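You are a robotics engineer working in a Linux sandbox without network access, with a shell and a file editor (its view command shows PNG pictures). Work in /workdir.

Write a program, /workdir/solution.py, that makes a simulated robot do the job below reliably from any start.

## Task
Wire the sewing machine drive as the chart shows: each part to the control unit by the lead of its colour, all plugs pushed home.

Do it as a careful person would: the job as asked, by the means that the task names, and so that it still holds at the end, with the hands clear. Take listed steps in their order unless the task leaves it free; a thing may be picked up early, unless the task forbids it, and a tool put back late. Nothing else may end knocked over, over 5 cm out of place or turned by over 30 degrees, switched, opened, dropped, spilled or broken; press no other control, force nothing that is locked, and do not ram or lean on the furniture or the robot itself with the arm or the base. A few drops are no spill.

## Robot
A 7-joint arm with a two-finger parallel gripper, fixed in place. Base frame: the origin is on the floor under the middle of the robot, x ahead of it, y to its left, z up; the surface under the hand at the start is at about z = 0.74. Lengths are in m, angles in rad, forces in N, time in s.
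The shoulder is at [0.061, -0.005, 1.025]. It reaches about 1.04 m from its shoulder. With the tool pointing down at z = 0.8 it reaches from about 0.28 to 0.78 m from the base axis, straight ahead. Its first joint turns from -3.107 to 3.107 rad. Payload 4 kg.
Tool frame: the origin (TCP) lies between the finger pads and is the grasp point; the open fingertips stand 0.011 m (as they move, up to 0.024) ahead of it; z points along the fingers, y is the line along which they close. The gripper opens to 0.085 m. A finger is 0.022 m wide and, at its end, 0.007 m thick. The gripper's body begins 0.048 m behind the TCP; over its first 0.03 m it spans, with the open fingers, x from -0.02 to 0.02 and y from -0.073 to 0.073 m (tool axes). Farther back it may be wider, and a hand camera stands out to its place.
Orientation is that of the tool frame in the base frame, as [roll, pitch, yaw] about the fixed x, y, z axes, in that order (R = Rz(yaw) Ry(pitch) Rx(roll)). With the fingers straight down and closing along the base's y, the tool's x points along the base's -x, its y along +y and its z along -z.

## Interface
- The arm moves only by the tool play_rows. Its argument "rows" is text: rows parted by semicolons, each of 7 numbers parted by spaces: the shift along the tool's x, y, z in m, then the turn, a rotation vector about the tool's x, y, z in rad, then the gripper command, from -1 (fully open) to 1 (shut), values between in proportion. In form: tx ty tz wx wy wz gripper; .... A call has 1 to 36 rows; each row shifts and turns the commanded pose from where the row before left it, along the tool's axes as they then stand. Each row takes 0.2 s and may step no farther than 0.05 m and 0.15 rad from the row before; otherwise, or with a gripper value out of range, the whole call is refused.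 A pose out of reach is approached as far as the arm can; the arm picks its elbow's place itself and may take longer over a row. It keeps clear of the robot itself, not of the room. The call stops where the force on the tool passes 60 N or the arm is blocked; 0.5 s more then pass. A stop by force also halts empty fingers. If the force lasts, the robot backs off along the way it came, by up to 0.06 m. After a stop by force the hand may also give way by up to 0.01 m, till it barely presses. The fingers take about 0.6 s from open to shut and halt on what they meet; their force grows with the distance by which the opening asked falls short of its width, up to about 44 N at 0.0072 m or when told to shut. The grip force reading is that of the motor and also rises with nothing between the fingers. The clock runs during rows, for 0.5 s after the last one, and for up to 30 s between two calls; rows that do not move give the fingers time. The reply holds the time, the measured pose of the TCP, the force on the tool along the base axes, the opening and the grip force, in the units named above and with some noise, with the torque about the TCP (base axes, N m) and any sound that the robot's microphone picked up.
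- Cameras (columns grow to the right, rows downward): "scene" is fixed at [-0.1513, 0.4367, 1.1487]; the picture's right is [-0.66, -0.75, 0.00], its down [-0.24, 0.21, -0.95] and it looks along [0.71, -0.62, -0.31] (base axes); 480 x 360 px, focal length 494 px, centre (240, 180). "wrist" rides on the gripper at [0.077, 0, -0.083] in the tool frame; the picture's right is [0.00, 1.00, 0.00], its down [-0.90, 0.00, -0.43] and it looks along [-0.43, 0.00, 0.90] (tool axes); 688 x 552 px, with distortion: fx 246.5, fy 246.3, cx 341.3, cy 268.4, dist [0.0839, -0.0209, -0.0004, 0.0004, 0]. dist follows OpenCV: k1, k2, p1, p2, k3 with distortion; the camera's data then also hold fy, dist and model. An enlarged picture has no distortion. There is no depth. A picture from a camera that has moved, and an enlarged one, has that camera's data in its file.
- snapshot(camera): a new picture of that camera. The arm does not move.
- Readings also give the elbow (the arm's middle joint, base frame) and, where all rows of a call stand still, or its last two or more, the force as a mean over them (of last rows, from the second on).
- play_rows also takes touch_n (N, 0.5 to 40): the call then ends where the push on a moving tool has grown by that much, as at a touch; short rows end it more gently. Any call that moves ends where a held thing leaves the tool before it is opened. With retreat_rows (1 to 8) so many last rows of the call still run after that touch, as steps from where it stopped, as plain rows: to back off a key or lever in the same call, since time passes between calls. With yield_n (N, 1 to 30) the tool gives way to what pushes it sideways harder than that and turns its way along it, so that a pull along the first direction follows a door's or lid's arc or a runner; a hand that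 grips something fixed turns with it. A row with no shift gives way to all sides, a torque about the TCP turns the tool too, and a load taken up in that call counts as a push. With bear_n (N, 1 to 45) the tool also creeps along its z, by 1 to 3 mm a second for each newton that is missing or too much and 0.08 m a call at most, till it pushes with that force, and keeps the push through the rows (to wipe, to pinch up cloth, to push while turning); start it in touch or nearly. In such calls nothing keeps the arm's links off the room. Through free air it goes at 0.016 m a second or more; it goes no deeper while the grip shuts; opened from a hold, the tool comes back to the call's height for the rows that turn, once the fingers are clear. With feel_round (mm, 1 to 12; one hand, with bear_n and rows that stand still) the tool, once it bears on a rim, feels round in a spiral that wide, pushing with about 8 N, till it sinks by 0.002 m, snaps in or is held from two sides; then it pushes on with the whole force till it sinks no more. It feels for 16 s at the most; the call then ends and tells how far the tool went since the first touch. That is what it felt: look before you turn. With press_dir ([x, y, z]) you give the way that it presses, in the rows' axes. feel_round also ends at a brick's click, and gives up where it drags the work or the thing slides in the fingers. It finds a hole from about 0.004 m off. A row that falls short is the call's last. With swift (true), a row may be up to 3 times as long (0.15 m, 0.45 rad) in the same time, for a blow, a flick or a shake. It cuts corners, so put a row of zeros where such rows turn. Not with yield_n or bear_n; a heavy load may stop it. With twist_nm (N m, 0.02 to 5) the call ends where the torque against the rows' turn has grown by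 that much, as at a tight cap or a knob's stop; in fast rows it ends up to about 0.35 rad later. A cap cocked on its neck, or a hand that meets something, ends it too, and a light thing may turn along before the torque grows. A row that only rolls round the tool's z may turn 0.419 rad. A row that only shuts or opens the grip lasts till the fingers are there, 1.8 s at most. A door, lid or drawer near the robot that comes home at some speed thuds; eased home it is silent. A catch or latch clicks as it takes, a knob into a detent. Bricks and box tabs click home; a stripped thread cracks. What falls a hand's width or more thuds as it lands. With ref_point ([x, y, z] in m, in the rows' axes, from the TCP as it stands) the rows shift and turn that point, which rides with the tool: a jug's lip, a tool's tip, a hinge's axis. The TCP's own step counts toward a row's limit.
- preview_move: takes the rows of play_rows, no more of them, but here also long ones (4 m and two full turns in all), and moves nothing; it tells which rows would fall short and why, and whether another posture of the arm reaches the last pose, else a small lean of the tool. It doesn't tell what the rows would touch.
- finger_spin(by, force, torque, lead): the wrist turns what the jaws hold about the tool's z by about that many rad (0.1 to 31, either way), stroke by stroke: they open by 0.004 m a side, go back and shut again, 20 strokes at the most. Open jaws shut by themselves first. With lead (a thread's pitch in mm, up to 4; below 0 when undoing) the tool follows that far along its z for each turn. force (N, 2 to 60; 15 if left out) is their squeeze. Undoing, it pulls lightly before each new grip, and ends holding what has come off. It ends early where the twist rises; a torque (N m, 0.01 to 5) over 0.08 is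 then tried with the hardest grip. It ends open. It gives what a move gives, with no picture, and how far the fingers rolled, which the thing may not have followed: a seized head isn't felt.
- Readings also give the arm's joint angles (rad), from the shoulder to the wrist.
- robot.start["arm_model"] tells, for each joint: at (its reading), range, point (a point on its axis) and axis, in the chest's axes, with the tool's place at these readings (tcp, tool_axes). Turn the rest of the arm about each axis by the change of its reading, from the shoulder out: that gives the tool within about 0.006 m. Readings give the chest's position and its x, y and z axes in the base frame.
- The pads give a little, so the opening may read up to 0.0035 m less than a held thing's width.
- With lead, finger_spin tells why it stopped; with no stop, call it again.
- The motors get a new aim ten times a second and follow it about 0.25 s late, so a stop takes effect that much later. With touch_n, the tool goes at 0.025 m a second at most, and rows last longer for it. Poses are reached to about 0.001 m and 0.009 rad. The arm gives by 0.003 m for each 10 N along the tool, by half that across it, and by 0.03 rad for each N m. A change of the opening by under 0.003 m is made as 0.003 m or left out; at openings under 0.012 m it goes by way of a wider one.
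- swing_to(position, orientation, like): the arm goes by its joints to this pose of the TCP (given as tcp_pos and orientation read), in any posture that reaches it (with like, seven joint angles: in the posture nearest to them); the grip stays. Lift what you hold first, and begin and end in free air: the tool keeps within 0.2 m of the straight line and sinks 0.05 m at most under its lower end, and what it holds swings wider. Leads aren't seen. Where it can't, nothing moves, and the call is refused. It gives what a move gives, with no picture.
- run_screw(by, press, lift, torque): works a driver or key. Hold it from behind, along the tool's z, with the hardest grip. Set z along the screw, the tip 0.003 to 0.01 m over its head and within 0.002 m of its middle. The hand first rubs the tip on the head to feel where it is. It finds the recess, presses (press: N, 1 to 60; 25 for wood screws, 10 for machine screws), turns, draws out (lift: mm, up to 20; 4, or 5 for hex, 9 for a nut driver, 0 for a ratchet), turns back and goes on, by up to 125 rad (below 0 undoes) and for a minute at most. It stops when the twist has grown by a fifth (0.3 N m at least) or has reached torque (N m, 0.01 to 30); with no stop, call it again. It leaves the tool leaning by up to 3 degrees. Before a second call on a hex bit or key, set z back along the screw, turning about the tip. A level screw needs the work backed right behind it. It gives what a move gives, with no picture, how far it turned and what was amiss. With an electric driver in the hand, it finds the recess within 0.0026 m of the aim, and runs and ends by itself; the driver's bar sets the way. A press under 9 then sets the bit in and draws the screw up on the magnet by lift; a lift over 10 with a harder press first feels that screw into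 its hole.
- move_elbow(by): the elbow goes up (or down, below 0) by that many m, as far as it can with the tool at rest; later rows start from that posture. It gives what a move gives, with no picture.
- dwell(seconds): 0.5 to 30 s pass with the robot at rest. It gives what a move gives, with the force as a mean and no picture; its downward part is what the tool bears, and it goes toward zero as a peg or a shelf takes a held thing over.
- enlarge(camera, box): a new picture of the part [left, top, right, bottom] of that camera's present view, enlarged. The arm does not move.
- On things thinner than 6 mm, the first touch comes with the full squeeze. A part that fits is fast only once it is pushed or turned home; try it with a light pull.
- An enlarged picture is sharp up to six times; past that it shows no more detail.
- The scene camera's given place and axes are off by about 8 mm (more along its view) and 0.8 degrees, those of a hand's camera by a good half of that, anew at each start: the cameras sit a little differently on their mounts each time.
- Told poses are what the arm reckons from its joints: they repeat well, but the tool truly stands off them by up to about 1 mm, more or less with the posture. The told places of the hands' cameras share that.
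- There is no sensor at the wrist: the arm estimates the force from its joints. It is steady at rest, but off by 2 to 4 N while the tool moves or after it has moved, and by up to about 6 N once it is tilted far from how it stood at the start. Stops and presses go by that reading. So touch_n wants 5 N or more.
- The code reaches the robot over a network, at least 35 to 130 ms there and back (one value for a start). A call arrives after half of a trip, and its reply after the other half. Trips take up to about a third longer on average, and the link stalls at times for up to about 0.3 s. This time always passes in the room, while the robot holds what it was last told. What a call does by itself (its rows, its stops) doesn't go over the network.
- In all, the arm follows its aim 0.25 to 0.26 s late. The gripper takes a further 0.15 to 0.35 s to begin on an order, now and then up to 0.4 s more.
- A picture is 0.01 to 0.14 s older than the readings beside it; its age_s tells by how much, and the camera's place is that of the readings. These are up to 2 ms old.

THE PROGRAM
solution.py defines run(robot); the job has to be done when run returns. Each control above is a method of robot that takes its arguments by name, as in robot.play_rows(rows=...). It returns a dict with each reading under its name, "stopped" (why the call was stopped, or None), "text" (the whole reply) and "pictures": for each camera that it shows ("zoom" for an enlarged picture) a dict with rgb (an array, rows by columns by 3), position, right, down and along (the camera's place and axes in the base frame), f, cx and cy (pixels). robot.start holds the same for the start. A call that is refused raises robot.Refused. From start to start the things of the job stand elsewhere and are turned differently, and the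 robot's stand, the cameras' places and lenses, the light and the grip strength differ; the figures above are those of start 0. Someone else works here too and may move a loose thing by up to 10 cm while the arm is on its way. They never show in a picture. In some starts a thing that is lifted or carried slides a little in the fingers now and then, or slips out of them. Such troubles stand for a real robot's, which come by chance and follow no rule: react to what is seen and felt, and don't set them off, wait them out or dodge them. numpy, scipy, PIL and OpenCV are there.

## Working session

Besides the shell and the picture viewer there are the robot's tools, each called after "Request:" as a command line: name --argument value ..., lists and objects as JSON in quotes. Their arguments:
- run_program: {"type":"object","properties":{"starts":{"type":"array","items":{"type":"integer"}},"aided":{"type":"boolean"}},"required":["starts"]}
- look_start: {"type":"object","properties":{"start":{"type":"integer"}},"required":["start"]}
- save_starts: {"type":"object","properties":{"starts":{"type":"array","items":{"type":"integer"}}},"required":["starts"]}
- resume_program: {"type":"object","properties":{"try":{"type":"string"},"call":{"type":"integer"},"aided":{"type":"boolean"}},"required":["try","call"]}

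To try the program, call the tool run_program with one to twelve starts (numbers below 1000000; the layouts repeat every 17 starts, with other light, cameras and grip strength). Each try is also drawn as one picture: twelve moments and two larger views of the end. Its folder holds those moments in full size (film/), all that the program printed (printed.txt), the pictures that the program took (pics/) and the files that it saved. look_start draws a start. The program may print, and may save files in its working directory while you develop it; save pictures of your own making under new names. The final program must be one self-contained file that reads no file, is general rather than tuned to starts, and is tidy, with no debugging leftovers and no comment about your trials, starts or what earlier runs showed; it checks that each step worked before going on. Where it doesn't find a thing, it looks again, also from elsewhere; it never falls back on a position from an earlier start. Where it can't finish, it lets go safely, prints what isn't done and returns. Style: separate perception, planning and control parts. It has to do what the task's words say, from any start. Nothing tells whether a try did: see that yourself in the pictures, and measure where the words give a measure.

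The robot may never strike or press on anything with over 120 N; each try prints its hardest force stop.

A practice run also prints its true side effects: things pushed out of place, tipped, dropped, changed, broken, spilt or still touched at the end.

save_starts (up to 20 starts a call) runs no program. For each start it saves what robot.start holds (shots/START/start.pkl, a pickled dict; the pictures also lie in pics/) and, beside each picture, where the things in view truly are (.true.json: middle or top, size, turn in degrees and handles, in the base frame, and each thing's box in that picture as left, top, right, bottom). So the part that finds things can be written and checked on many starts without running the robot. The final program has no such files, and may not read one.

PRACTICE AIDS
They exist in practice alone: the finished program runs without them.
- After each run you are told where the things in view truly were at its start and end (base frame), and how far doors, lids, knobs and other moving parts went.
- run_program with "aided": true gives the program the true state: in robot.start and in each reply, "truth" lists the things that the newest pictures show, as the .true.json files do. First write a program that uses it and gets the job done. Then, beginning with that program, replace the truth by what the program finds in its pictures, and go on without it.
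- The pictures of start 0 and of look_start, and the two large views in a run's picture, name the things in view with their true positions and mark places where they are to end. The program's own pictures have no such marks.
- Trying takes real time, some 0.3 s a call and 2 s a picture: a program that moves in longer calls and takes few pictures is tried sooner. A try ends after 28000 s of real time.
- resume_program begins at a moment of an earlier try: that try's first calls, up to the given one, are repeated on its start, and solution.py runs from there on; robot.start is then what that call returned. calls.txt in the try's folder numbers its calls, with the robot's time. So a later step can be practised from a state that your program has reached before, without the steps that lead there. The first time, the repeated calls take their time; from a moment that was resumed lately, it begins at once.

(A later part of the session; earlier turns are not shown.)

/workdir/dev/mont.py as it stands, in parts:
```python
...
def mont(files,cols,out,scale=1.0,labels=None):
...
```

View /workdir/dev/m1.png

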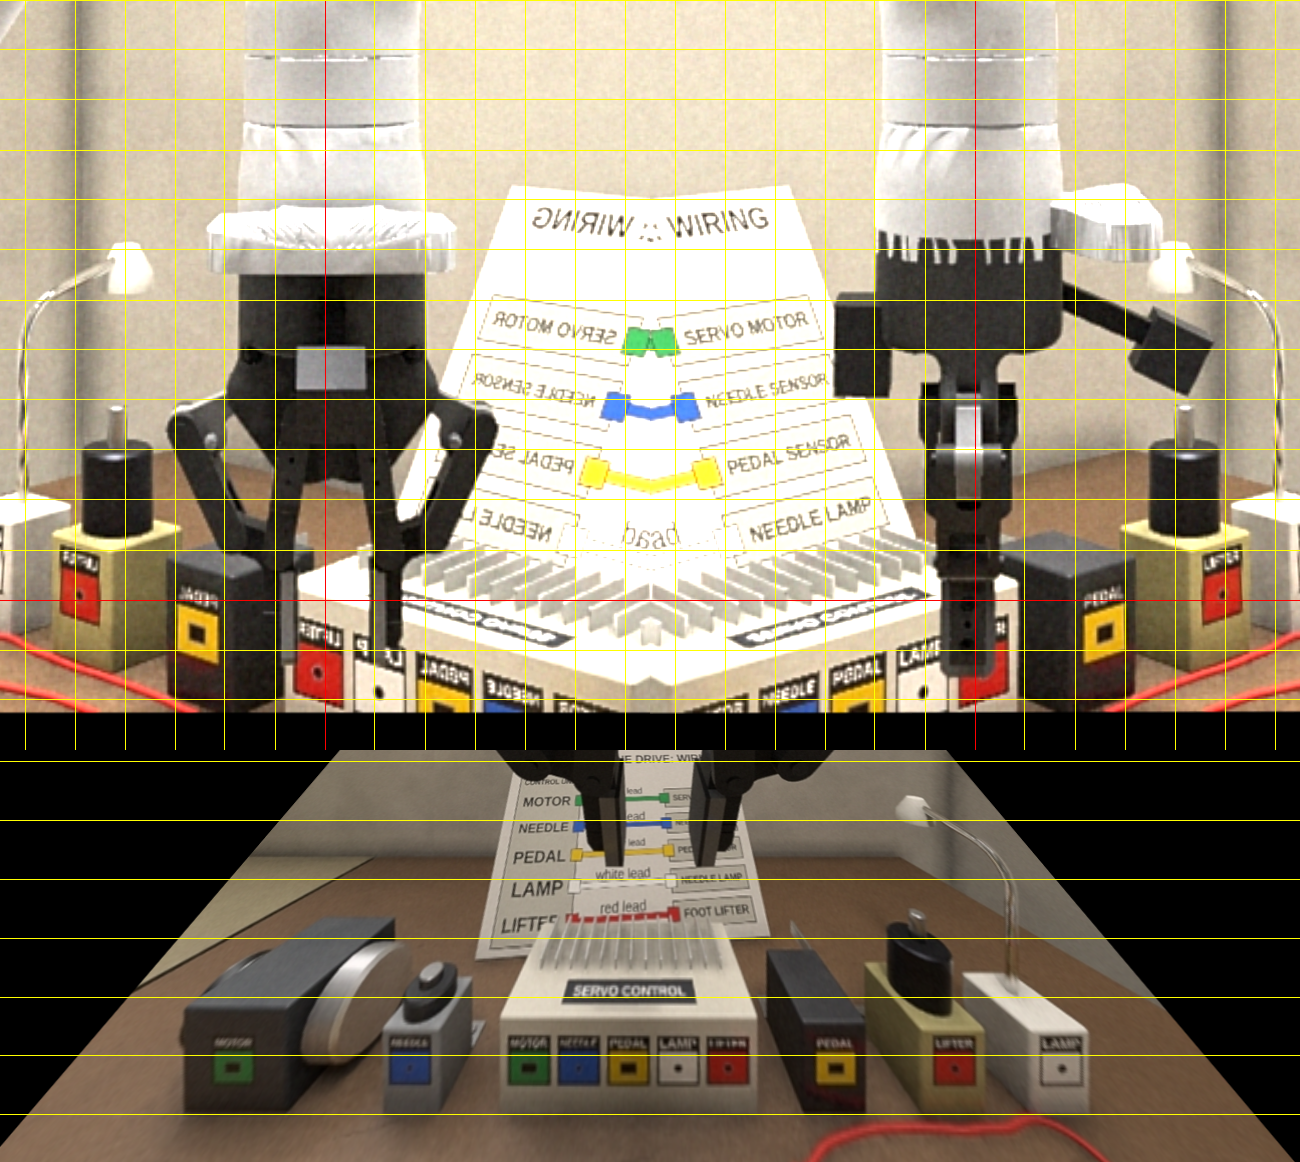

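```bash
cd /workdir; ls; ls dev runs; cat dev/lib0.py; cat dev/cal1.py
```

```text
dev
pics
runs
shots
solution.py
start0
dev:
cal1.py
geo1.py
kin.py
lib0.py
m1.png
m2.png
m3.png
mont.py
plug1.py
t1.py
t2.py

runs:
002_start1
003_start0
004_start0
005_start0
006_start0
007_start0
008_start0
009_start0
import numpy as np, cv2, pickle, time
from scipy.spatial.transform import Rotation as Rot

def pose_of(r):
    return np.array(r['tcp_pos'],float), Rot.from_euler('xyz', r['orientation']).as_matrix()

def tool_R(heading, lean, roll=0):
    f=np.array([np.cos(heading),np.sin(heading),0.]); up=np.array([0,0,1.])
    z=f*np.sin(lean)-up*np.cos(lean)
    x=-(f*np.cos(lean)+up*np.sin(lean))
    return Rot.from_rotvec(f*roll).as_matrix()@np.column_stack([x,np.cross(z,x),z])
D=np.radians
def brief(r):
    return ' '.join('%s=%s'%(k,r.get(k)) for k in ['clock','tcp_pos','orientation','ft_force','wrist_torque','grip_width','grip_force','stopped'])+' || '+' | '.join(l for l in r['text'].split('\n') if l.split(':')[0] not in ('clock','tcp_pos','orientation','ft_force','wrist_torque','grip_width','grip_force','elbow','chest position','chest axes',"joints allow a turn about the tool's z of"))
class Arm:
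    def __init__(s,robot):
        s.robot=robot; s.r=robot.start; s.g=-1; s.p,s.R=pose_of(s.r)
    def rows_to(s,p,R,step=0.045,astep=0.14):
        p0,R0=s.p,s.R
        rv=Rot.from_matrix(R0.T@R).as_rotvec()
        n=max(1,int(np.ceil(max(np.linalg.norm(p-p0)/step,np.linalg.norm(rv)/astep))))
        rows=[];Rc=R0
        for i in range(n):
            d=Rc.T@(p-p0)/n
            rows.append(list(d)+list(rv/n)+[s.g])
            Rc=Rc@Rot.from_rotvec(rv/n).as_matrix()
        return rows
    def play(s,rows,**k):
        for i in range(0,len(rows),36):
            t='; '.join(' '.join('%.6f'%v for v in r) for r in rows[i:i+36])
            s.r=s.robot.play_rows(rows=t,**k)
            print('play',len(rows),k,brief(s.r))
        return s.r
    def go(s,p,R=None,step=0.045,hold=0,**k):
        p=np.array(p,float)
        if R is None: R=s.R
        r=s.play(s.rows_to(p,R,step)+[[0]*6+[s.g]]*hold,**k); s.p,s.R=p,R
        if r['stopped'] or 'out of reach' in r['text']: s.p,s.R=pose_of(r)
        return r
    def grip(s,w):
        s.g=float(np.clip(1-2*w/0.085,-1,1)); return s.play([[0]*6+[s.g]])
    def dwell(s,t=0.5):
        s.r=s.robot.dwell(seconds=t); print('dwell',brief(s.r)); return s.r
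    def swing(s,p,R,like=None):
        k={} if like is None else {'like':list(like)}
        s.r=s.robot.swing_to(position=[float(v) for v in p],orientation=[float(v) for v in Rot.from_matrix(R).as_euler('xyz')],**k)
        s.p,s.R=np.array(p,float),R
        print('swing',brief(s.r))
    def snap(s,name,box=None,cam='wrist'):
        r=s.robot.snapshot(camera=cam) if box is None else s.robot.enlarge(camera=cam,box=[int(b) for b in box])
        pic=list(r['pictures'].values())[0]
        pickle.dump((pic,{k:v for k,v in s.r.items() if k!='pictures'},r.get('truth')),open(name+'.pkl','wb'))
        cv2.imwrite(name+'.png',pic['rgb'][:,:,::-1])
        s.last=r
        return pic
    def zoom(s,name,P,half):
        c=s.R.T@(np.array(P)-s.p)-[0.077,0,-0.083]
        x,y,z=c[1],c@[-0.9031,0,-0.4295],c@[-0.4295,0,0.9031]
        x/=z;y/=z;r2=x*x+y*y;k=1+0.0839*r2-0.0209*r2*r2
        u,v=341.3+246.5*x*k,268.4+246.3*y*k
        return s.snap(name,[max(0,u-half),max(0,v-half*.8),min(688,u+half),min(552,v+half*.8)])
    def aim(s,P,R,dist,ang=0.0):
        "put the camera so that P lies dist away, ang rad from the optical axis towards the fingers"
        a=np.array([-0.4295,0,0.9031])*np.cos(ang)+np.array([-0.9031,0,-0.4295])*np.sin(ang)
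        return np.array(P)-R@(a*dist+[0.077,0,-0.083])
import pickle,numpy as np,cv2
from scipy.ndimage import map_coordinates, gaussian_filter1d
from scipy.optimize import least_squares
from scipy.spatial.transform import Rotation as Rot
UP=np.array([0,0,1.])
class View:
    def __init__(s,pic,mount=np.zeros(6)):
        s.rgb=pic['rgb'];s.f=pic['f'];s.c=np.array([pic['cx'],pic['cy']])
        s.R0=Rot.from_matrix(np.array([pic['right'],pic['down'],pic['along']]).T).as_matrix();s.p0=np.array(pic['position'])
        s.set(mount)
    def set(s,m):
        s.R=s.R0@Rot.from_rotvec(m[3:6]).as_matrix();s.p=s.p0+s.R0@m[:3]
    def project(s,P):
        C=(np.asarray(P)-s.p)@s.R
        return C[...,:2]/C[...,2:]*s.f+s.c
    def rays(s,uv):
        q=(np.asarray(uv)-s.c)/s.f
        return np.concatenate([q,np.ones_like(q[...,:1])],-1)@s.R.T
    def sample(s,P):
        uv=s.project(P).astype(np.float32)
        return cv2.remap(s.rgb.astype(np.float32),uv[...,0],uv[...,1],cv2.INTER_LINEAR)
W,H=0.032,0.026
def label_edges(v,c,yaw,search=0.006):
    u=np.array([-np.sin(yaw),np.cos(yaw),0]);st=0.0002
    a=np.arange(-W/2-search-0.003,W/2+search+0.003,st);b=np.arange(-H/2-search-0.003,H/2+search+0.003,st)
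    V=v.sample(c+a[None,:,None]*u+b[:,None,None]*UP).max(2)
    w,h=int(round(W/st)),int(round(H/st));m=7
    T=np.zeros((h+2*m,w+2*m),np.float32);T[:]=-1;T[m:-m,m:-m]=1;T[2*m:-2*m,2*m:-2*m]=0
    T[T>0]/=(T>0).sum();T[T<0]/=(T<0).sum()
    S=cv2.matchTemplate(np.log(V+20),T,cv2.TM_CCORR);iy,ix=np.unravel_index(S.argmax(),S.shape)
    a0,b0=a[ix+m]+W/2-st/2,b[iy+m]+H/2-st/2
    out=[]
    for k,(n,t,hn,ht) in enumerate([(u,UP,W/2,H/2),(-u,UP,W/2,H/2),(UP,u,H/2,W/2),(-UP,u,H/2,W/2)]):
        o=np.arange(-0.0016,0.00161,0.0001);s=np.linspace(-.85,.85,12)*ht
        P=c+a0*u+b0*UP+(hn+o)[None,:,None]*n+s[:,None,None]*t
        prof=np.mean([v.sample(P+t*d).max(2) for d in np.linspace(-0.0008,0.0008,7)],0)
        g=-gaussian_filter1d(prof,1.5,axis=1,order=1)
        for i in range(len(s)):
            wg=np.clip(g[i]-0.4*g[i].max(),0,None)
            if g[i].max()>2 and wg[0]==0 and wg[-1]==0: out.append([k,*v.project(wg@P[i]/wg.sum())])
    return np.array(out),S.max()
if __name__=='__main__':
    d='runs/005_start0/'
    obs=[]
    for i in range(10):
        v=View(pickle.load(open(d+'k%d.pkl'%i,'rb'))[0])
        for j in range(5):
            e,sc=label_edges(v,np.array([0.57,-0.052-0.042*j,0.7887]),0,0.008)
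            obs.append((i,v,j,e))
    def res(x,sep=False):
        out=[]
        for i,v,j,e in obs:
            v.set(x[:6]);yaw=x[9];u=np.array([-np.sin(yaw),np.cos(yaw),0]);n=np.array([np.cos(yaw),np.sin(yaw),0])
            c=x[6:9]-u*x[10]*j
            r=v.rays(e[:,1:]+x[14:16]);P=v.p+r*(((c-v.p)@n)/(r@n))[:,None]-c
            k=e[:,0].astype(int)
            N=np.array([u,-u,UP,-UP])[k];hh=np.array([x[11],x[11],x[12],x[12]])[k]/2
            out.append(((P*N).sum(1)-hh)*1000)
        return out if sep else np.concatenate(out)
    x0=np.r_[np.zeros(6),0.57,-0.052,0.7887,0,0.042,W,H,0,0,0]
    s=least_squares(res,x0,loss='soft_l1',f_scale=0.1,x_scale='jac')
    np.set_printoptions(suppress=True,linewidth=200)
    print(s.x.round(5),np.median(np.abs(s.fun)),np.std(s.fun))
    for (i,v,j,e),r in zip(obs,res(s.x,True)):
        if j in(0,2,4): print(i,j,[round(float(np.median(r[e[:,0]==k])),2) for k in range(4)],len(e))
```

```bash
cd /workdir; cat dev/plug1.py; cat dev/mont.py; cat solution.py | tail -120; cat dev/t2.py
```

```text
import sys;sys.path.insert(0,'dev')
from cal1 import *
np.set_printoptions(suppress=True,linewidth=200)
def sphere(n=10):
    return np.array([[np.cos(a)*np.cos(b),np.sin(a)*np.cos(b),np.sin(b)] for a in np.linspace(0,np.pi/2,4) for b in np.linspace(0,np.pi/2,4)])
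SG=np.array([[a,b,c] for a in(-1,1) for b in(-1,1) for c in(-1,1)])
def parts(d):
    L,Wd,Hh,r,cl,r0,r1=d
    body=((np.array([L,Wd,Hh])/2-r+r*sphere())[None]*SG[:,None]).reshape(-1,3)
    a=np.linspace(0,2*np.pi,24,endpoint=False)
    cone=np.vstack([np.c_[np.full(24,x),rr*np.cos(a),rr*np.sin(a)] for x,rr in[(-L/2,r0),(-L/2-cl,r1)]])
    return [body,cone]
def colourness(rgb,col):
    R,G,B=np.moveaxis(rgb.astype(np.float32)+4,-1,0);S=R+G+B+20
    if col=='red': return np.clip(((R-np.maximum(G,B))/S-0.18)/0.15,0,1)
    if col=='yellow': return np.clip(((np.minimum(R,G)-B)/S-0.12)/0.12,0,1)
    if col=='green': return np.clip(((G-np.maximum(R,B))/S-0.02)/0.1,0,1)
    if col=='blue': return np.clip(((B-R)/S-0.05)/0.15,0,1)
    return np.clip((B-90)/30,0,1)
def world(x,P): return x[:3]+P@Rot.from_euler('xyz',x[3:6]).as_matrix().T
def outline(v,x,d,step=6):
    ps=parts(d);uv=[v.project(world(x,P)) for P in ps]
    hull=[cv2.convexHull(q.astype(np.float32),returnPoints=False)[:,0] for q in uv]
    out=[]
    for k in range(2):
        h=hull[k];q=uv[k][h];e=np.roll(q,-1,0)-q;ln=np.linalg.norm(e,axis=1);cum=np.r_[0,np.cumsum(ln)]
        for s in np.arange(0,cum[-1],step):
            i=np.searchsorted(cum,s,'right')-1;t=(s-cum[i])/ln[i];p=q[i]+t*e[i];n=np.array([e[i,1],-e[i,0]])/ln[i]
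            if cv2.pointPolygonTest(uv[1-k][hull[1-k]].astype(np.float32),tuple(map(float,p)),True)>-4: continue
            out.append((k,h[i],h[(i+1)%len(h)],t,*p,*n))
    return np.array(out)
def search(v,col,o,rng):
    s=np.arange(-rng-4,rng+4.01,0.5);P=(o[:,None,4:6]+s[None,:,None]*o[:,None,6:8]).astype(np.float32)
    T=o[:,None,[7,6]]*[1,-1]
    prof=np.mean([cv2.remap(v.rgb.astype(np.float32),*np.moveaxis((P+T*k).astype(np.float32),-1,0),cv2.INTER_LINEAR) for k in(-1.5,0,1.5)],0)
    c=colourness(prof,col);g=np.linalg.norm(gaussian_filter1d(prof,2,axis=1,order=1),axis=2)
    sc=g[:,8:-8]*np.clip(c[:,2:-14]-c[:,14:-2],0,1);i=sc.argmax(1)+8
    off=[];ok=sc.max(1)>1.0
    for r,j in enumerate(i):
        w=np.clip(g[r,j-5:j+6]-0.5*g[r,j-5:j+6].max(),0,None);off.append(w@s[j-5:j+6]/(w.sum()+1e-9))
    return o[ok],o[ok,4:6]+np.array(off)[ok,None]*o[ok,6:8]
if __name__=='__main__':
  mount=np.array([0.00559,-0.00271,0.00728,0.00324,-0.00248,0.00287])
  ims=[]
  for j,(P,h,col,wd) in enumerate([((0.413,-0.16,0.7465),256,'yellow',.016),((0.349,-0.224,0.7465),92,'blue',.013),((0.493,-0.273,0.7465),125,'red',.013),((0.462,0.017,0.7465),-82,'white',.013)]):
    V=[View(pickle.load(open('runs/005_start0/p%d_%d.pkl'%(j,i),'rb'))[0],mount) for i in range(3)]
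    for v in V: v.c=v.c-[2.3,0.67]
    x=np.r_[P,0,0,np.radians(h),0.028,wd,0.013,0.0015,0.01,0.0045,0.003]
    for rng in(25,15,8,4,4):
        M=[search(v,col,outline(v,x[:6],x[6:]),rng) for v in V]
        def res(y):
            ps=[world(y[:6],p) for p in parts(y[6:])];out=[]
            for v,(o,q) in zip(V,M):
                A=np.array([ps[int(a[0])][int(a[1])]*(1-a[3])+ps[int(a[0])][int(a[2])]*a[3] for a in o])
                out.append(((v.project(A)-q)*o[:,6:8]).sum(1))
            return np.concatenate(out+[y[3:5]*300])
        s=least_squares(res,x,loss='cauchy',f_scale=rng/5,x_scale='jac',max_nfev=20);x=s.x
    print(col,x[:3].round(4),np.degrees(x[3:6]).round(1),(x[6:]*1000).round(2),np.median(np.abs(s.fun)))
    hd=np.array([np.cos(x[5]),np.sin(x[5]),0]);print('  truth offset along/across',((P-x[:3])@hd*1000).round(1),(np.cross(hd,P-x[:3])[2]*1000).round(1))
    for v in V:
        im=v.rgb[:,:,::-1].copy()
        for o in outline(v,x[:6],x[6:]): cv2.circle(im,tuple(np.round(o[4:6]).astype(int)),1,(255,255,0),-1)
        for k in range(0,18,2): cv2.circle(im,tuple(np.round(v.project(world(x,np.array([x[6]/2+k/1000,0,0])))).astype(int)),2 if k%10 else 3,(255,0,255),-1)
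        ims.append(im)
  from mont import mont
  mont(ims,3,'dev/m2.png',0.6)
import cv2,numpy as np,sys
def mont(files,cols,out,scale=1.0,labels=None):
    ims=[cv2.imread(f) if isinstance(f,str) else f for f in files]
    ims=[cv2.resize(i,None,fx=scale,fy=scale,interpolation=cv2.INTER_AREA if scale<1 else cv2.INTER_CUBIC) for i in ims]
    h=max(i.shape[0] for i in ims);w=max(i.shape[1] for i in ims)
    rows=(len(ims)+cols-1)//cols
    M=np.zeros((rows*h,cols*w,3),np.uint8)
    for k,i in enumerate(ims):
        i=i.copy()
        if labels: cv2.putText(i,str(labels[k]),(5,20),0,0.6,(0,255,255),2)
        M[k//cols*h:k//cols*h+i.shape[0],k%cols*w:k%cols*w+i.shape[1]]=i
    cv2.imwrite(out,M)
import numpy as np, cv2, pickle, time
from scipy.spatial.transform import Rotation as Rot

def pose_of(r):
    return np.array(r['tcp_pos'],float), Rot.from_euler('xyz', r['orientation']).as_matrix()

def tool_R(heading, lean, roll=0):
    f=np.array([np.cos(heading),np.sin(heading),0.]); up=np.array([0,0,1.])
    z=f*np.sin(lean)-up*np.cos(lean)
    x=-(f*np.cos(lean)+up*np.sin(lean))
    return Rot.from_rotvec(f*roll).as_matrix()@np.column_stack([x,np.cross(z,x),z])
D=np.radians
def brief(r):
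    return ' '.join('%s=%s'%(k,r.get(k)) for k in ['clock','tcp_pos','orientation','ft_force','wrist_torque','grip_width','grip_force','stopped'])+' || '+' | '.join(l for l in r['text'].split('\n') if l.split(':')[0] not in ('clock','tcp_pos','orientation','ft_force','wrist_torque','grip_width','grip_force','elbow','chest position','chest axes',"joints allow a turn about the tool's z of"))
class Arm:
    def __init__(s,robot):
        s.robot=robot; s.r=robot.start; s.g=-1; s.p,s.R=pose_of(s.r)
    def rows_to(s,p,R,step=0.045,astep=0.14):
        p0,R0=s.p,s.R
        rv=Rot.from_matrix(R0.T@R).as_rotvec()
        n=max(1,int(np.ceil(max(np.linalg.norm(p-p0)/step,np.linalg.norm(rv)/astep))))
        rows=[];Rc=R0
        for i in range(n):
            d=Rc.T@(p-p0)/n
            rows.append(list(d)+list(rv/n)+[s.g])
            Rc=Rc@Rot.from_rotvec(rv/n).as_matrix()
        return rows
    def play(s,rows,**k):
        for i in range(0,len(rows),36):
            t='; '.join(' '.join('%.6f'%v for v in r) for r in rows[i:i+36])
            s.r=s.robot.play_rows(rows=t,**k)
            print('play',len(rows),k,brief(s.r))
        return s.r
    def go(s,p,R=None,step=0.045,hold=0,**k):
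        p=np.array(p,float)
        if R is None: R=s.R
        r=s.play(s.rows_to(p,R,step)+[[0]*6+[s.g]]*hold,**k); s.p,s.R=p,R
        if r['stopped'] or 'out of reach' in r['text']: s.p,s.R=pose_of(r)
        return r
    def grip(s,w):
        s.g=float(np.clip(1-2*w/0.085,-1,1)); return s.play([[0]*6+[s.g]])
    def dwell(s,t=0.5):
        s.r=s.robot.dwell(seconds=t); print('dwell',brief(s.r)); return s.r
    def swing(s,p,R,like=None):
        k={} if like is None else {'like':list(like)}
        s.r=s.robot.swing_to(position=[float(v) for v in p],orientation=[float(v) for v in Rot.from_matrix(R).as_euler('xyz')],**k)
        s.p,s.R=np.array(p,float),R
        print('swing',brief(s.r))
    def snap(s,name,box=None,cam='wrist'):
        r=s.robot.snapshot(camera=cam) if box is None else s.robot.enlarge(camera=cam,box=[int(b) for b in box])
        pic=list(r['pictures'].values())[0]
        pickle.dump((pic,{k:v for k,v in s.r.items() if k!='pictures'},r.get('truth')),open(name+'.pkl','wb'))
        cv2.imwrite(name+'.png',pic['rgb'][:,:,::-1])
        s.last=r
        return pic
    def zoom(s,name,P,half):
        c=s.R.T@(np.array(P)-s.p)-[0.077,0,-0.083]
        x,y,z=c[1],c@[-0.9031,0,-0.4295],c@[-0.4295,0,0.9031]
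        x/=z;y/=z;r2=x*x+y*y;k=1+0.0839*r2-0.0209*r2*r2
        u,v=341.3+246.5*x*k,268.4+246.3*y*k
        return s.snap(name,[max(0,u-half),max(0,v-half*.8),min(688,u+half),min(552,v+half*.8)])
    def aim(s,P,R,dist,ang=0.0):
        "put the camera so that P lies dist away, ang rad from the optical axis towards the fingers"
        a=np.array([-0.4295,0,0.9031])*np.cos(ang)+np.array([-0.9031,0,-0.4295])*np.sin(ang)
        return np.array(P)-R@(a*dist+[0.077,0,-0.083])
def run(robot):
    a=Arm(robot)
    h=np.arctan2(-0.62,0.71)
    a.go([0.40,-0.05,0.9],tool_R(0,0))
    a.grip(0.028)
    a.go([0.40,-0.05,0.9],tool_R(h,0),hold=3)
    a.snap('front',[150,0,350,210],'scene')
    a.go([0.40,-0.05,0.9],tool_R(h+np.pi/2,0),hold=3)
    a.snap('side',[150,0,350,210],'scene')
    a.go([0.45,-0.15,1.05],tool_R(0,D(25)),hold=3)
    a.snap('row',[0,0,688,552])
    a.snap('rowscene',[0,80,360,300],'scene')
    # table touch
    for w in (0.0,0.013,0.028):
        a.grip(w)
        a.go([0.45,-0.08,0.79],tool_R(0,0),hold=3)
        r=a.go([0.45,-0.08,0.755],step=0.002,touch_n=6)
        a.dwell()
        a.go(a.p+[0,0,0.02],hold=3)
import sys;sys.path.insert(0,'dev')
import pickle,json,numpy as np,cv2
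from mont import mont
ims=[]
np.set_printoptions(suppress=True,linewidth=200)
for i in range(37):
    s=pickle.load(open(f'shots/{i}/start.pkl','rb'));p=s['pictures']['wrist'];rgb=p['rgb']
    T=json.load(open(f'shots/{i}/pics/000_wrist.true.json'))['things']
    out={};tb=[]
    for t in T:
        if 'plug' in t['name']:
            l,tp,r,b=t['box'];cx,cy=(l+r)//2,(tp+b)//2
            if 20<cx<668 and 20<cy<320:
                out[t['name'][0]]=np.median(rgb[cy-2:cy+3,cx-2:cx+3].reshape(-1,3),0).astype(int)
                tb.append(np.median(rgb[cy-20:cy+20,cx-20:cx+20].reshape(-1,3),0))
    print(i,p['f'],p['cx'],'T',np.median(tb,0).astype(int),' '.join(k+str(out[k]) for k in sorted(out)))
    if i>16: ims.append(rgb[:400,:,::-1])
mont(ims,5,'dev/m1.png',0.5,list(range(17,37)))
```

View /workdir/start0/pics/000_wrist.png

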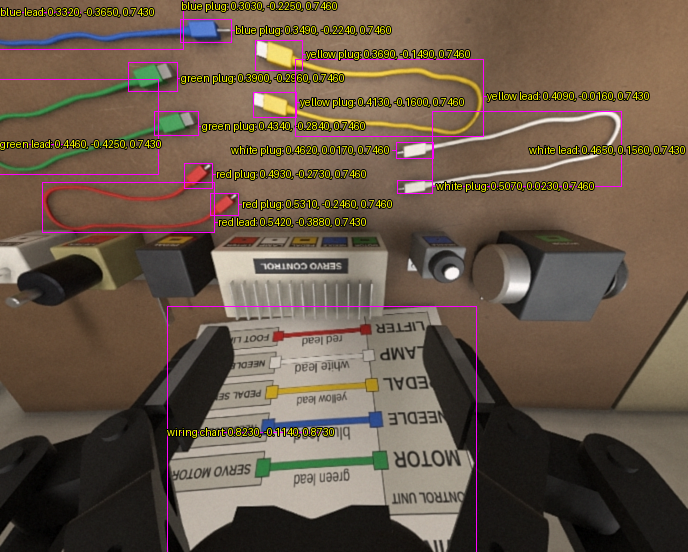

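View /workdir/start0/pics/000_scene.png

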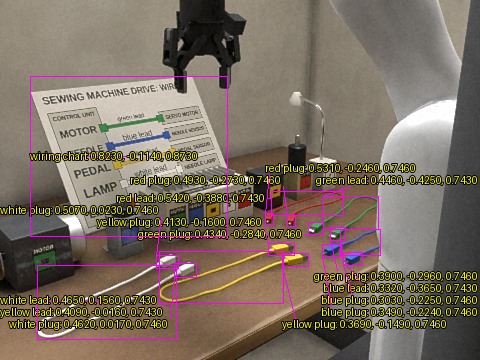

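```bash
cd /workdir; cat > dev/t3.py <<'E'
import sys;sys.path.insert(0,'dev')
import pickle,json,numpy as np,cv2
from mont import mont
ims=[]
for i in range(17):
    s=pickle.load(open(f'shots/{i}/start.pkl','rb'));p=s['pictures']['wrist'];rgb=p['rgb']
    ims.append(rgb[:420,:,::-1])
    T={}
    for c in('wrist','scene'):
        for t in json.load(open(f'shots/{i}/pics/000_{c}.true.json'))['things']:
            if 'plug' in t['name'] or 'chart' in t['name']: T[(t['name'],tuple(t.get('middle',t.get('top'))))]=t
    print(i,s['tcp_pos'],s['orientation'],[(k[0][:2],k[1][:2],round(t.get('turn',0))) for k,t in sorted(T.items())])
mont(ims[:9],3,'dev/m1.png',0.9,list(range(9)))
mont(ims[9:],3,'dev/m2.png',0.9,list(range(9,17)))
E
python dev/t3.py; head -c 900 shots/0/pics/000_wrist.true.json
```

```text
{"time_s": 0.0, "things": [{"name": "green lead", "centre": [0.446, -0.425, 0.743], "corners": [[0.488, -0.515, 0.742], [0.44, -0.307, 0.746], [0.396, -0.318, 0.746], [0.454, -0.523, 0.742]], "top_z": 0.747, "box": [-18, 79, 158, 174]}, {"name": "green plug", "centre": [0.39, -0.296, 0.746], "size": [0.016, 0.013, 0.051], "yaw": 14.0, "tilt": 90, "foot_top_z": [0.74, 0.753], "box": [128, 62, 177, 91]}, {"name": "green plug", "centre": [0.434, -0.284, 0.746], "size": [0.016, 0.013, 0.051], "yaw": 14.0, "tilt": 90, "foot_top_z": [0.74, 0.753], "box": [154, 111, 198, 135]}, {"name": "blue lead", "centre": [0.332, -0.365, 0.743], "corners": [[0.355, -0.463, 0.742], [0.35, -0.248, 0.746], [0.304, -0.249, 0.746], [0.321, -0.465, 0.742]], "top_z": 0.747, "box": [-22, -22, 183, 49]}, {"name": "blue plug", "centre": [0.303, -0.225, 0.746], "size": [0.013, 0.013, 0.052], "yaw": 2.0, "tilt": 90, "fTraceback (most recent call last):
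  File "/workdir/dev/t3.py", line 11, in <module>
    if 'plug' in t['name'] or 'chart' in t['name']: T[(t['name'],tuple(t.get('middle',t.get('top'))))]=t
                                                                 ~~~~~^^^^^^^^^^^^^^^^^^^^^^^^^^^^^^
TypeError: 'NoneType' object is not iterable
```

```bash
cd /workdir; sed -i "s/t.get('middle',t.get('top'))/t['centre']/; s/t.get('turn',0)/t.get('yaw',0)/" dev/t3.py; python dev/t3.py
```

```text
0 [0.5369, -0.0846, 1.0375] [3.141, 0.0, -3.141] [('bl', (0.303, -0.225), 2), ('bl', (0.349, -0.224), 2), ('gr', (0.39, -0.296), 14), ('gr', (0.434, -0.284), 14), ('re', (0.493, -0.273), 35), ('re', (0.531, -0.246), 35), ('wh', (0.462, 0.017), -172), ('wh', (0.507, 0.023), -172), ('wi', (0.823, -0.114), -85), ('ye', (0.369, -0.149), 166), ('ye', (0.413, -0.16), 166)]
1 [0.3724, -0.2696, 1.1119] [-3.141, 0.0, 3.14] [('bl', (0.31, -0.168), -12), ('bl', (0.355, -0.177), -12), ('gr', (0.448, -0.388), 0), ('gr', (0.503, -0.396), 2), ('re', (0.461, -0.249), 3), ('re', (0.507, -0.244), 3), ('wh', (0.483, -0.125), -154), ('wh', (0.524, -0.105), -154), ('ye', (0.348, 0.033), -152), ('ye', (0.388, 0.055), -152)]
2 [0.3823, 0.1846, 1.0904] [-3.142, 0.0, -3.141] [('bl', (0.408, 0.214), 71), ('bl', (0.423, 0.257), 71), ('gr', (0.574, 0.066), 55), ('gr', (0.601, 0.103), 55), ('re', (0.499, 0.215), 73), ('re', (0.512, 0.259), 73), ('wh', (0.398, 0.393), -139), ('wh', (0.432, 0.424), -139), ('ye', (0.325, 0.168), -141), ('ye', (0.36, 0.197), -141)]
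3 [0.4592, -0.0097, 1.0193] [3.142, 0.0, 3.142] [('bl', (0.549, -0.028), 58), ('bl', (0.573, 0.011), 52), ('gr', (0.612, 0.042), 40), ('gr', (0.631, 0.069), 40), ('re', (0.654, 0.103), 48), ('re', (0.685, 0.137), 48), ('wh', (0.387, 0.38), -142), ('wh', (0.423, 0.409), -142), ('ye', (0.478, 0.178), -136), ('ye', (0.511, 0.21), -136)]
4 [0.4746, 0.1125, 1.0402] [-3.142, 0.0, -3.14] [('bl', (0.468, 0.102), 46), ('bl', (0.499, 0.135), 46), ('gr', (0.513, 0.188), 50), ('gr', (0.533, 0.198), 65), ('re', (0.496, 0.28), 26), ('re', (0.539, 0.297), 31), ('wh', (0.46, 0.349), -121), ('wh', (0.484, 0.389), -121), ('ye', (0.406, 0.196), -136), ('ye', (0.44, 0.228), -136)]
5 [0.4041, 0.2191, 1.0857] [-3.141, 0.0, -3.14] [('bl', (0.421, 0.163), 58), ('bl', (0.447, 0.197), 50), ('gr', (0.532, 0.175), 46), ('gr', (0.559, 0.209), 45), ('re', (0.479, 0.389), 61), ('re', (0.501, 0.429), 61), ('wh', (0.38, 0.488), -168), ('wh', (0.425, 0.498), -168), ('ye', (0.388, 0.342), -151), ('ye', (0.428, 0.364), -151)]
6 [0.3651, 0.2803, 1.1009] [3.14, 0.002, -3.14] [('bl', (0.363, 0.169), 52), ('bl', (0.386, 0.196), 49), ('gr', (0.436, 0.235), 38), ('gr', (0.472, 0.261), 35), ('re', (0.555, 0.204), 42), ('re', (0.589, 0.234), 42), ('wh', (0.362, 0.318), -146), ('wh', (0.4, 0.344), -146), ('ye', (0.265, 0.241), -132), ('ye', (0.295, 0.276), -132)]
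7 [0.3022, 0.3004, 1.1148] [3.138, -0.002, -3.142] [('bl', (0.463, 0.045), 68), ('bl', (0.481, 0.087), 68), ('gr', (0.568, 0.066), 42), ('gr', (0.606, 0.095), 39), ('re', (0.574, 0.22), 21), ('re', (0.613, 0.246), 21), ('wh', (0.475, 0.224), -121), ('wh', (0.499, 0.264), -121), ('ye', (0.372, 0.173), -110), ('ye', (0.387, 0.217), -110)]
8 [0.531, -0.0739, 1.0486] [-3.141, 0.0, 3.141] [('bl', (0.365, 0.172), 47), ('bl', (0.396, 0.206), 47), ('gr', (0.568, 0.079), 62), ('gr', (0.59, 0.12), 62), ('re', (0.515, 0.204), 13), ('re', (0.56, 0.214), 13), ('wh', (0.336, 0.349), -123), ('wh', (0.361, 0.388), -123), ('ye', (0.43, 0.238), -154), ('ye', (0.471, 0.258), -154)]
9 [0.2824, 0.3629, 1.0651] [-3.141, 0.0, -3.142] [('bl', (0.466, 0.234), 51), ('bl', (0.495, 0.27), 51), ('gr', (0.544, 0.164), 22), ('gr', (0.587, 0.181), 22), ('re', (0.542, 0.306), 41), ('re', (0.577, 0.336), 41), ('wh', (0.421, 0.444), -115), ('wh', (0.442, 0.482), -114), ('ye', (0.401, 0.301), -144), ('ye', (0.435, 0.33), -138)]
10 [0.2428, 0.2875, 1.1215] [-3.142, 0.0, -3.14] [('bl', (0.478, 0.212), 7), ('bl', (0.523, 0.218), 7), ('gr', (0.58, 0.137), 57), ('gr', (0.605, 0.175), 57), ('re', (0.558, 0.253), 34), ('re', (0.596, 0.279), 34), ('wh', (0.361, 0.47), -116), ('wh', (0.373, 0.515), -123), ('ye', (0.248, 0.381), -148), ('ye', (0.285, 0.405), -146)]
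11 [0.4567, -0.0548, 1.0881] [3.14, 0.0, 3.14] [('bl', (0.407, 0.198), 72), ('bl', (0.422, 0.241), 72), ('gr', (0.601, 0.104), 24), ('gr', (0.64, 0.121), 26), ('re', (0.565, 0.243), 38), ('re', (0.601, 0.271), 38), ('wh', (0.474, 0.41), -141), ('wh', (0.502, 0.428), -145), ('ye', (0.484, 0.268), -108), ('ye', (0.499, 0.312), -108)]
12 [0.39, -0.2439, 1.1287] [-3.142, 0.0, 3.141] [('bl', (0.304, -0.194), -19), ('bl', (0.348, -0.208), -19), ('gr', (0.4, -0.18), 7), ('gr', (0.419, -0.186), 16), ('re', (0.503, -0.09), -6), ('re', (0.549, -0.094), -14), ('wh', (0.482, 0.01), -148), ('wh', (0.517, 0.026), -153), ('ye', (0.356, -0.074), 160), ('ye', (0.398, -0.094), 156)]
13 [0.1344, 0.3511, 1.0972] [-3.142, -0.002, -3.141] [('bl', (0.464, 0.151), 36), ('bl', (0.501, 0.177), 36), ('gr', (0.55, 0.083), 67), ('gr', (0.568, 0.126), 67), ('re', (0.47, 0.275), 50), ('re', (0.499, 0.31), 50), ('wh', (0.366, 0.419), -103), ('wh', (0.376, 0.464), -103), ('ye', (0.41, 0.203), -117), ('ye', (0.431, 0.244), -117)]
14 [0.4768, 0.186, 1.0532] [3.142, -0.002, 3.141] [('bl', (0.383, 0.148), 34), ('bl', (0.421, 0.174), 34), ('gr', (0.532, 0.083), 40), ('gr', (0.567, 0.113), 40), ('re', (0.514, 0.237), 7), ('re', (0.559, 0.242), 7), ('wh', (0.41, 0.391), -132), ('wh', (0.44, 0.426), -132), ('ye', (0.419, 0.244), -131), ('ye', (0.449, 0.279), -131)]
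15 [0.4504, -0.0913, 1.0669] [3.14, 0.0, 3.142] [('bl', (0.417, 0.119), 44), ('bl', (0.45, 0.151), 44), ('gr', (0.398, 0.265), 41), ('gr', (0.432, 0.296), 41), ('re', (0.477, 0.313), 64), ('re', (0.497, 0.355), 64), ('wh', (0.291, 0.468), -121), ('wh', (0.314, 0.501), -117), ('ye', (0.178, 0.408), -147), ('ye', (0.213, 0.432), -145)]
16 [0.3909, 0.2108, 1.1279] [3.142, 0.0, 3.142] [('bl', (0.407, 0.179), 85), ('bl', (0.412, 0.225), 85), ('gr', (0.559, 0.222), 33), ('gr', (0.597, 0.248), 33), ('re', (0.498, 0.299), 43), ('re', (0.531, 0.331), 43), ('wh', (0.399, 0.475), -113), ('wh', (0.421, 0.502), -114), ('ye', (0.358, 0.295), -146), ('ye', (0.396, 0.322), -146)]
```

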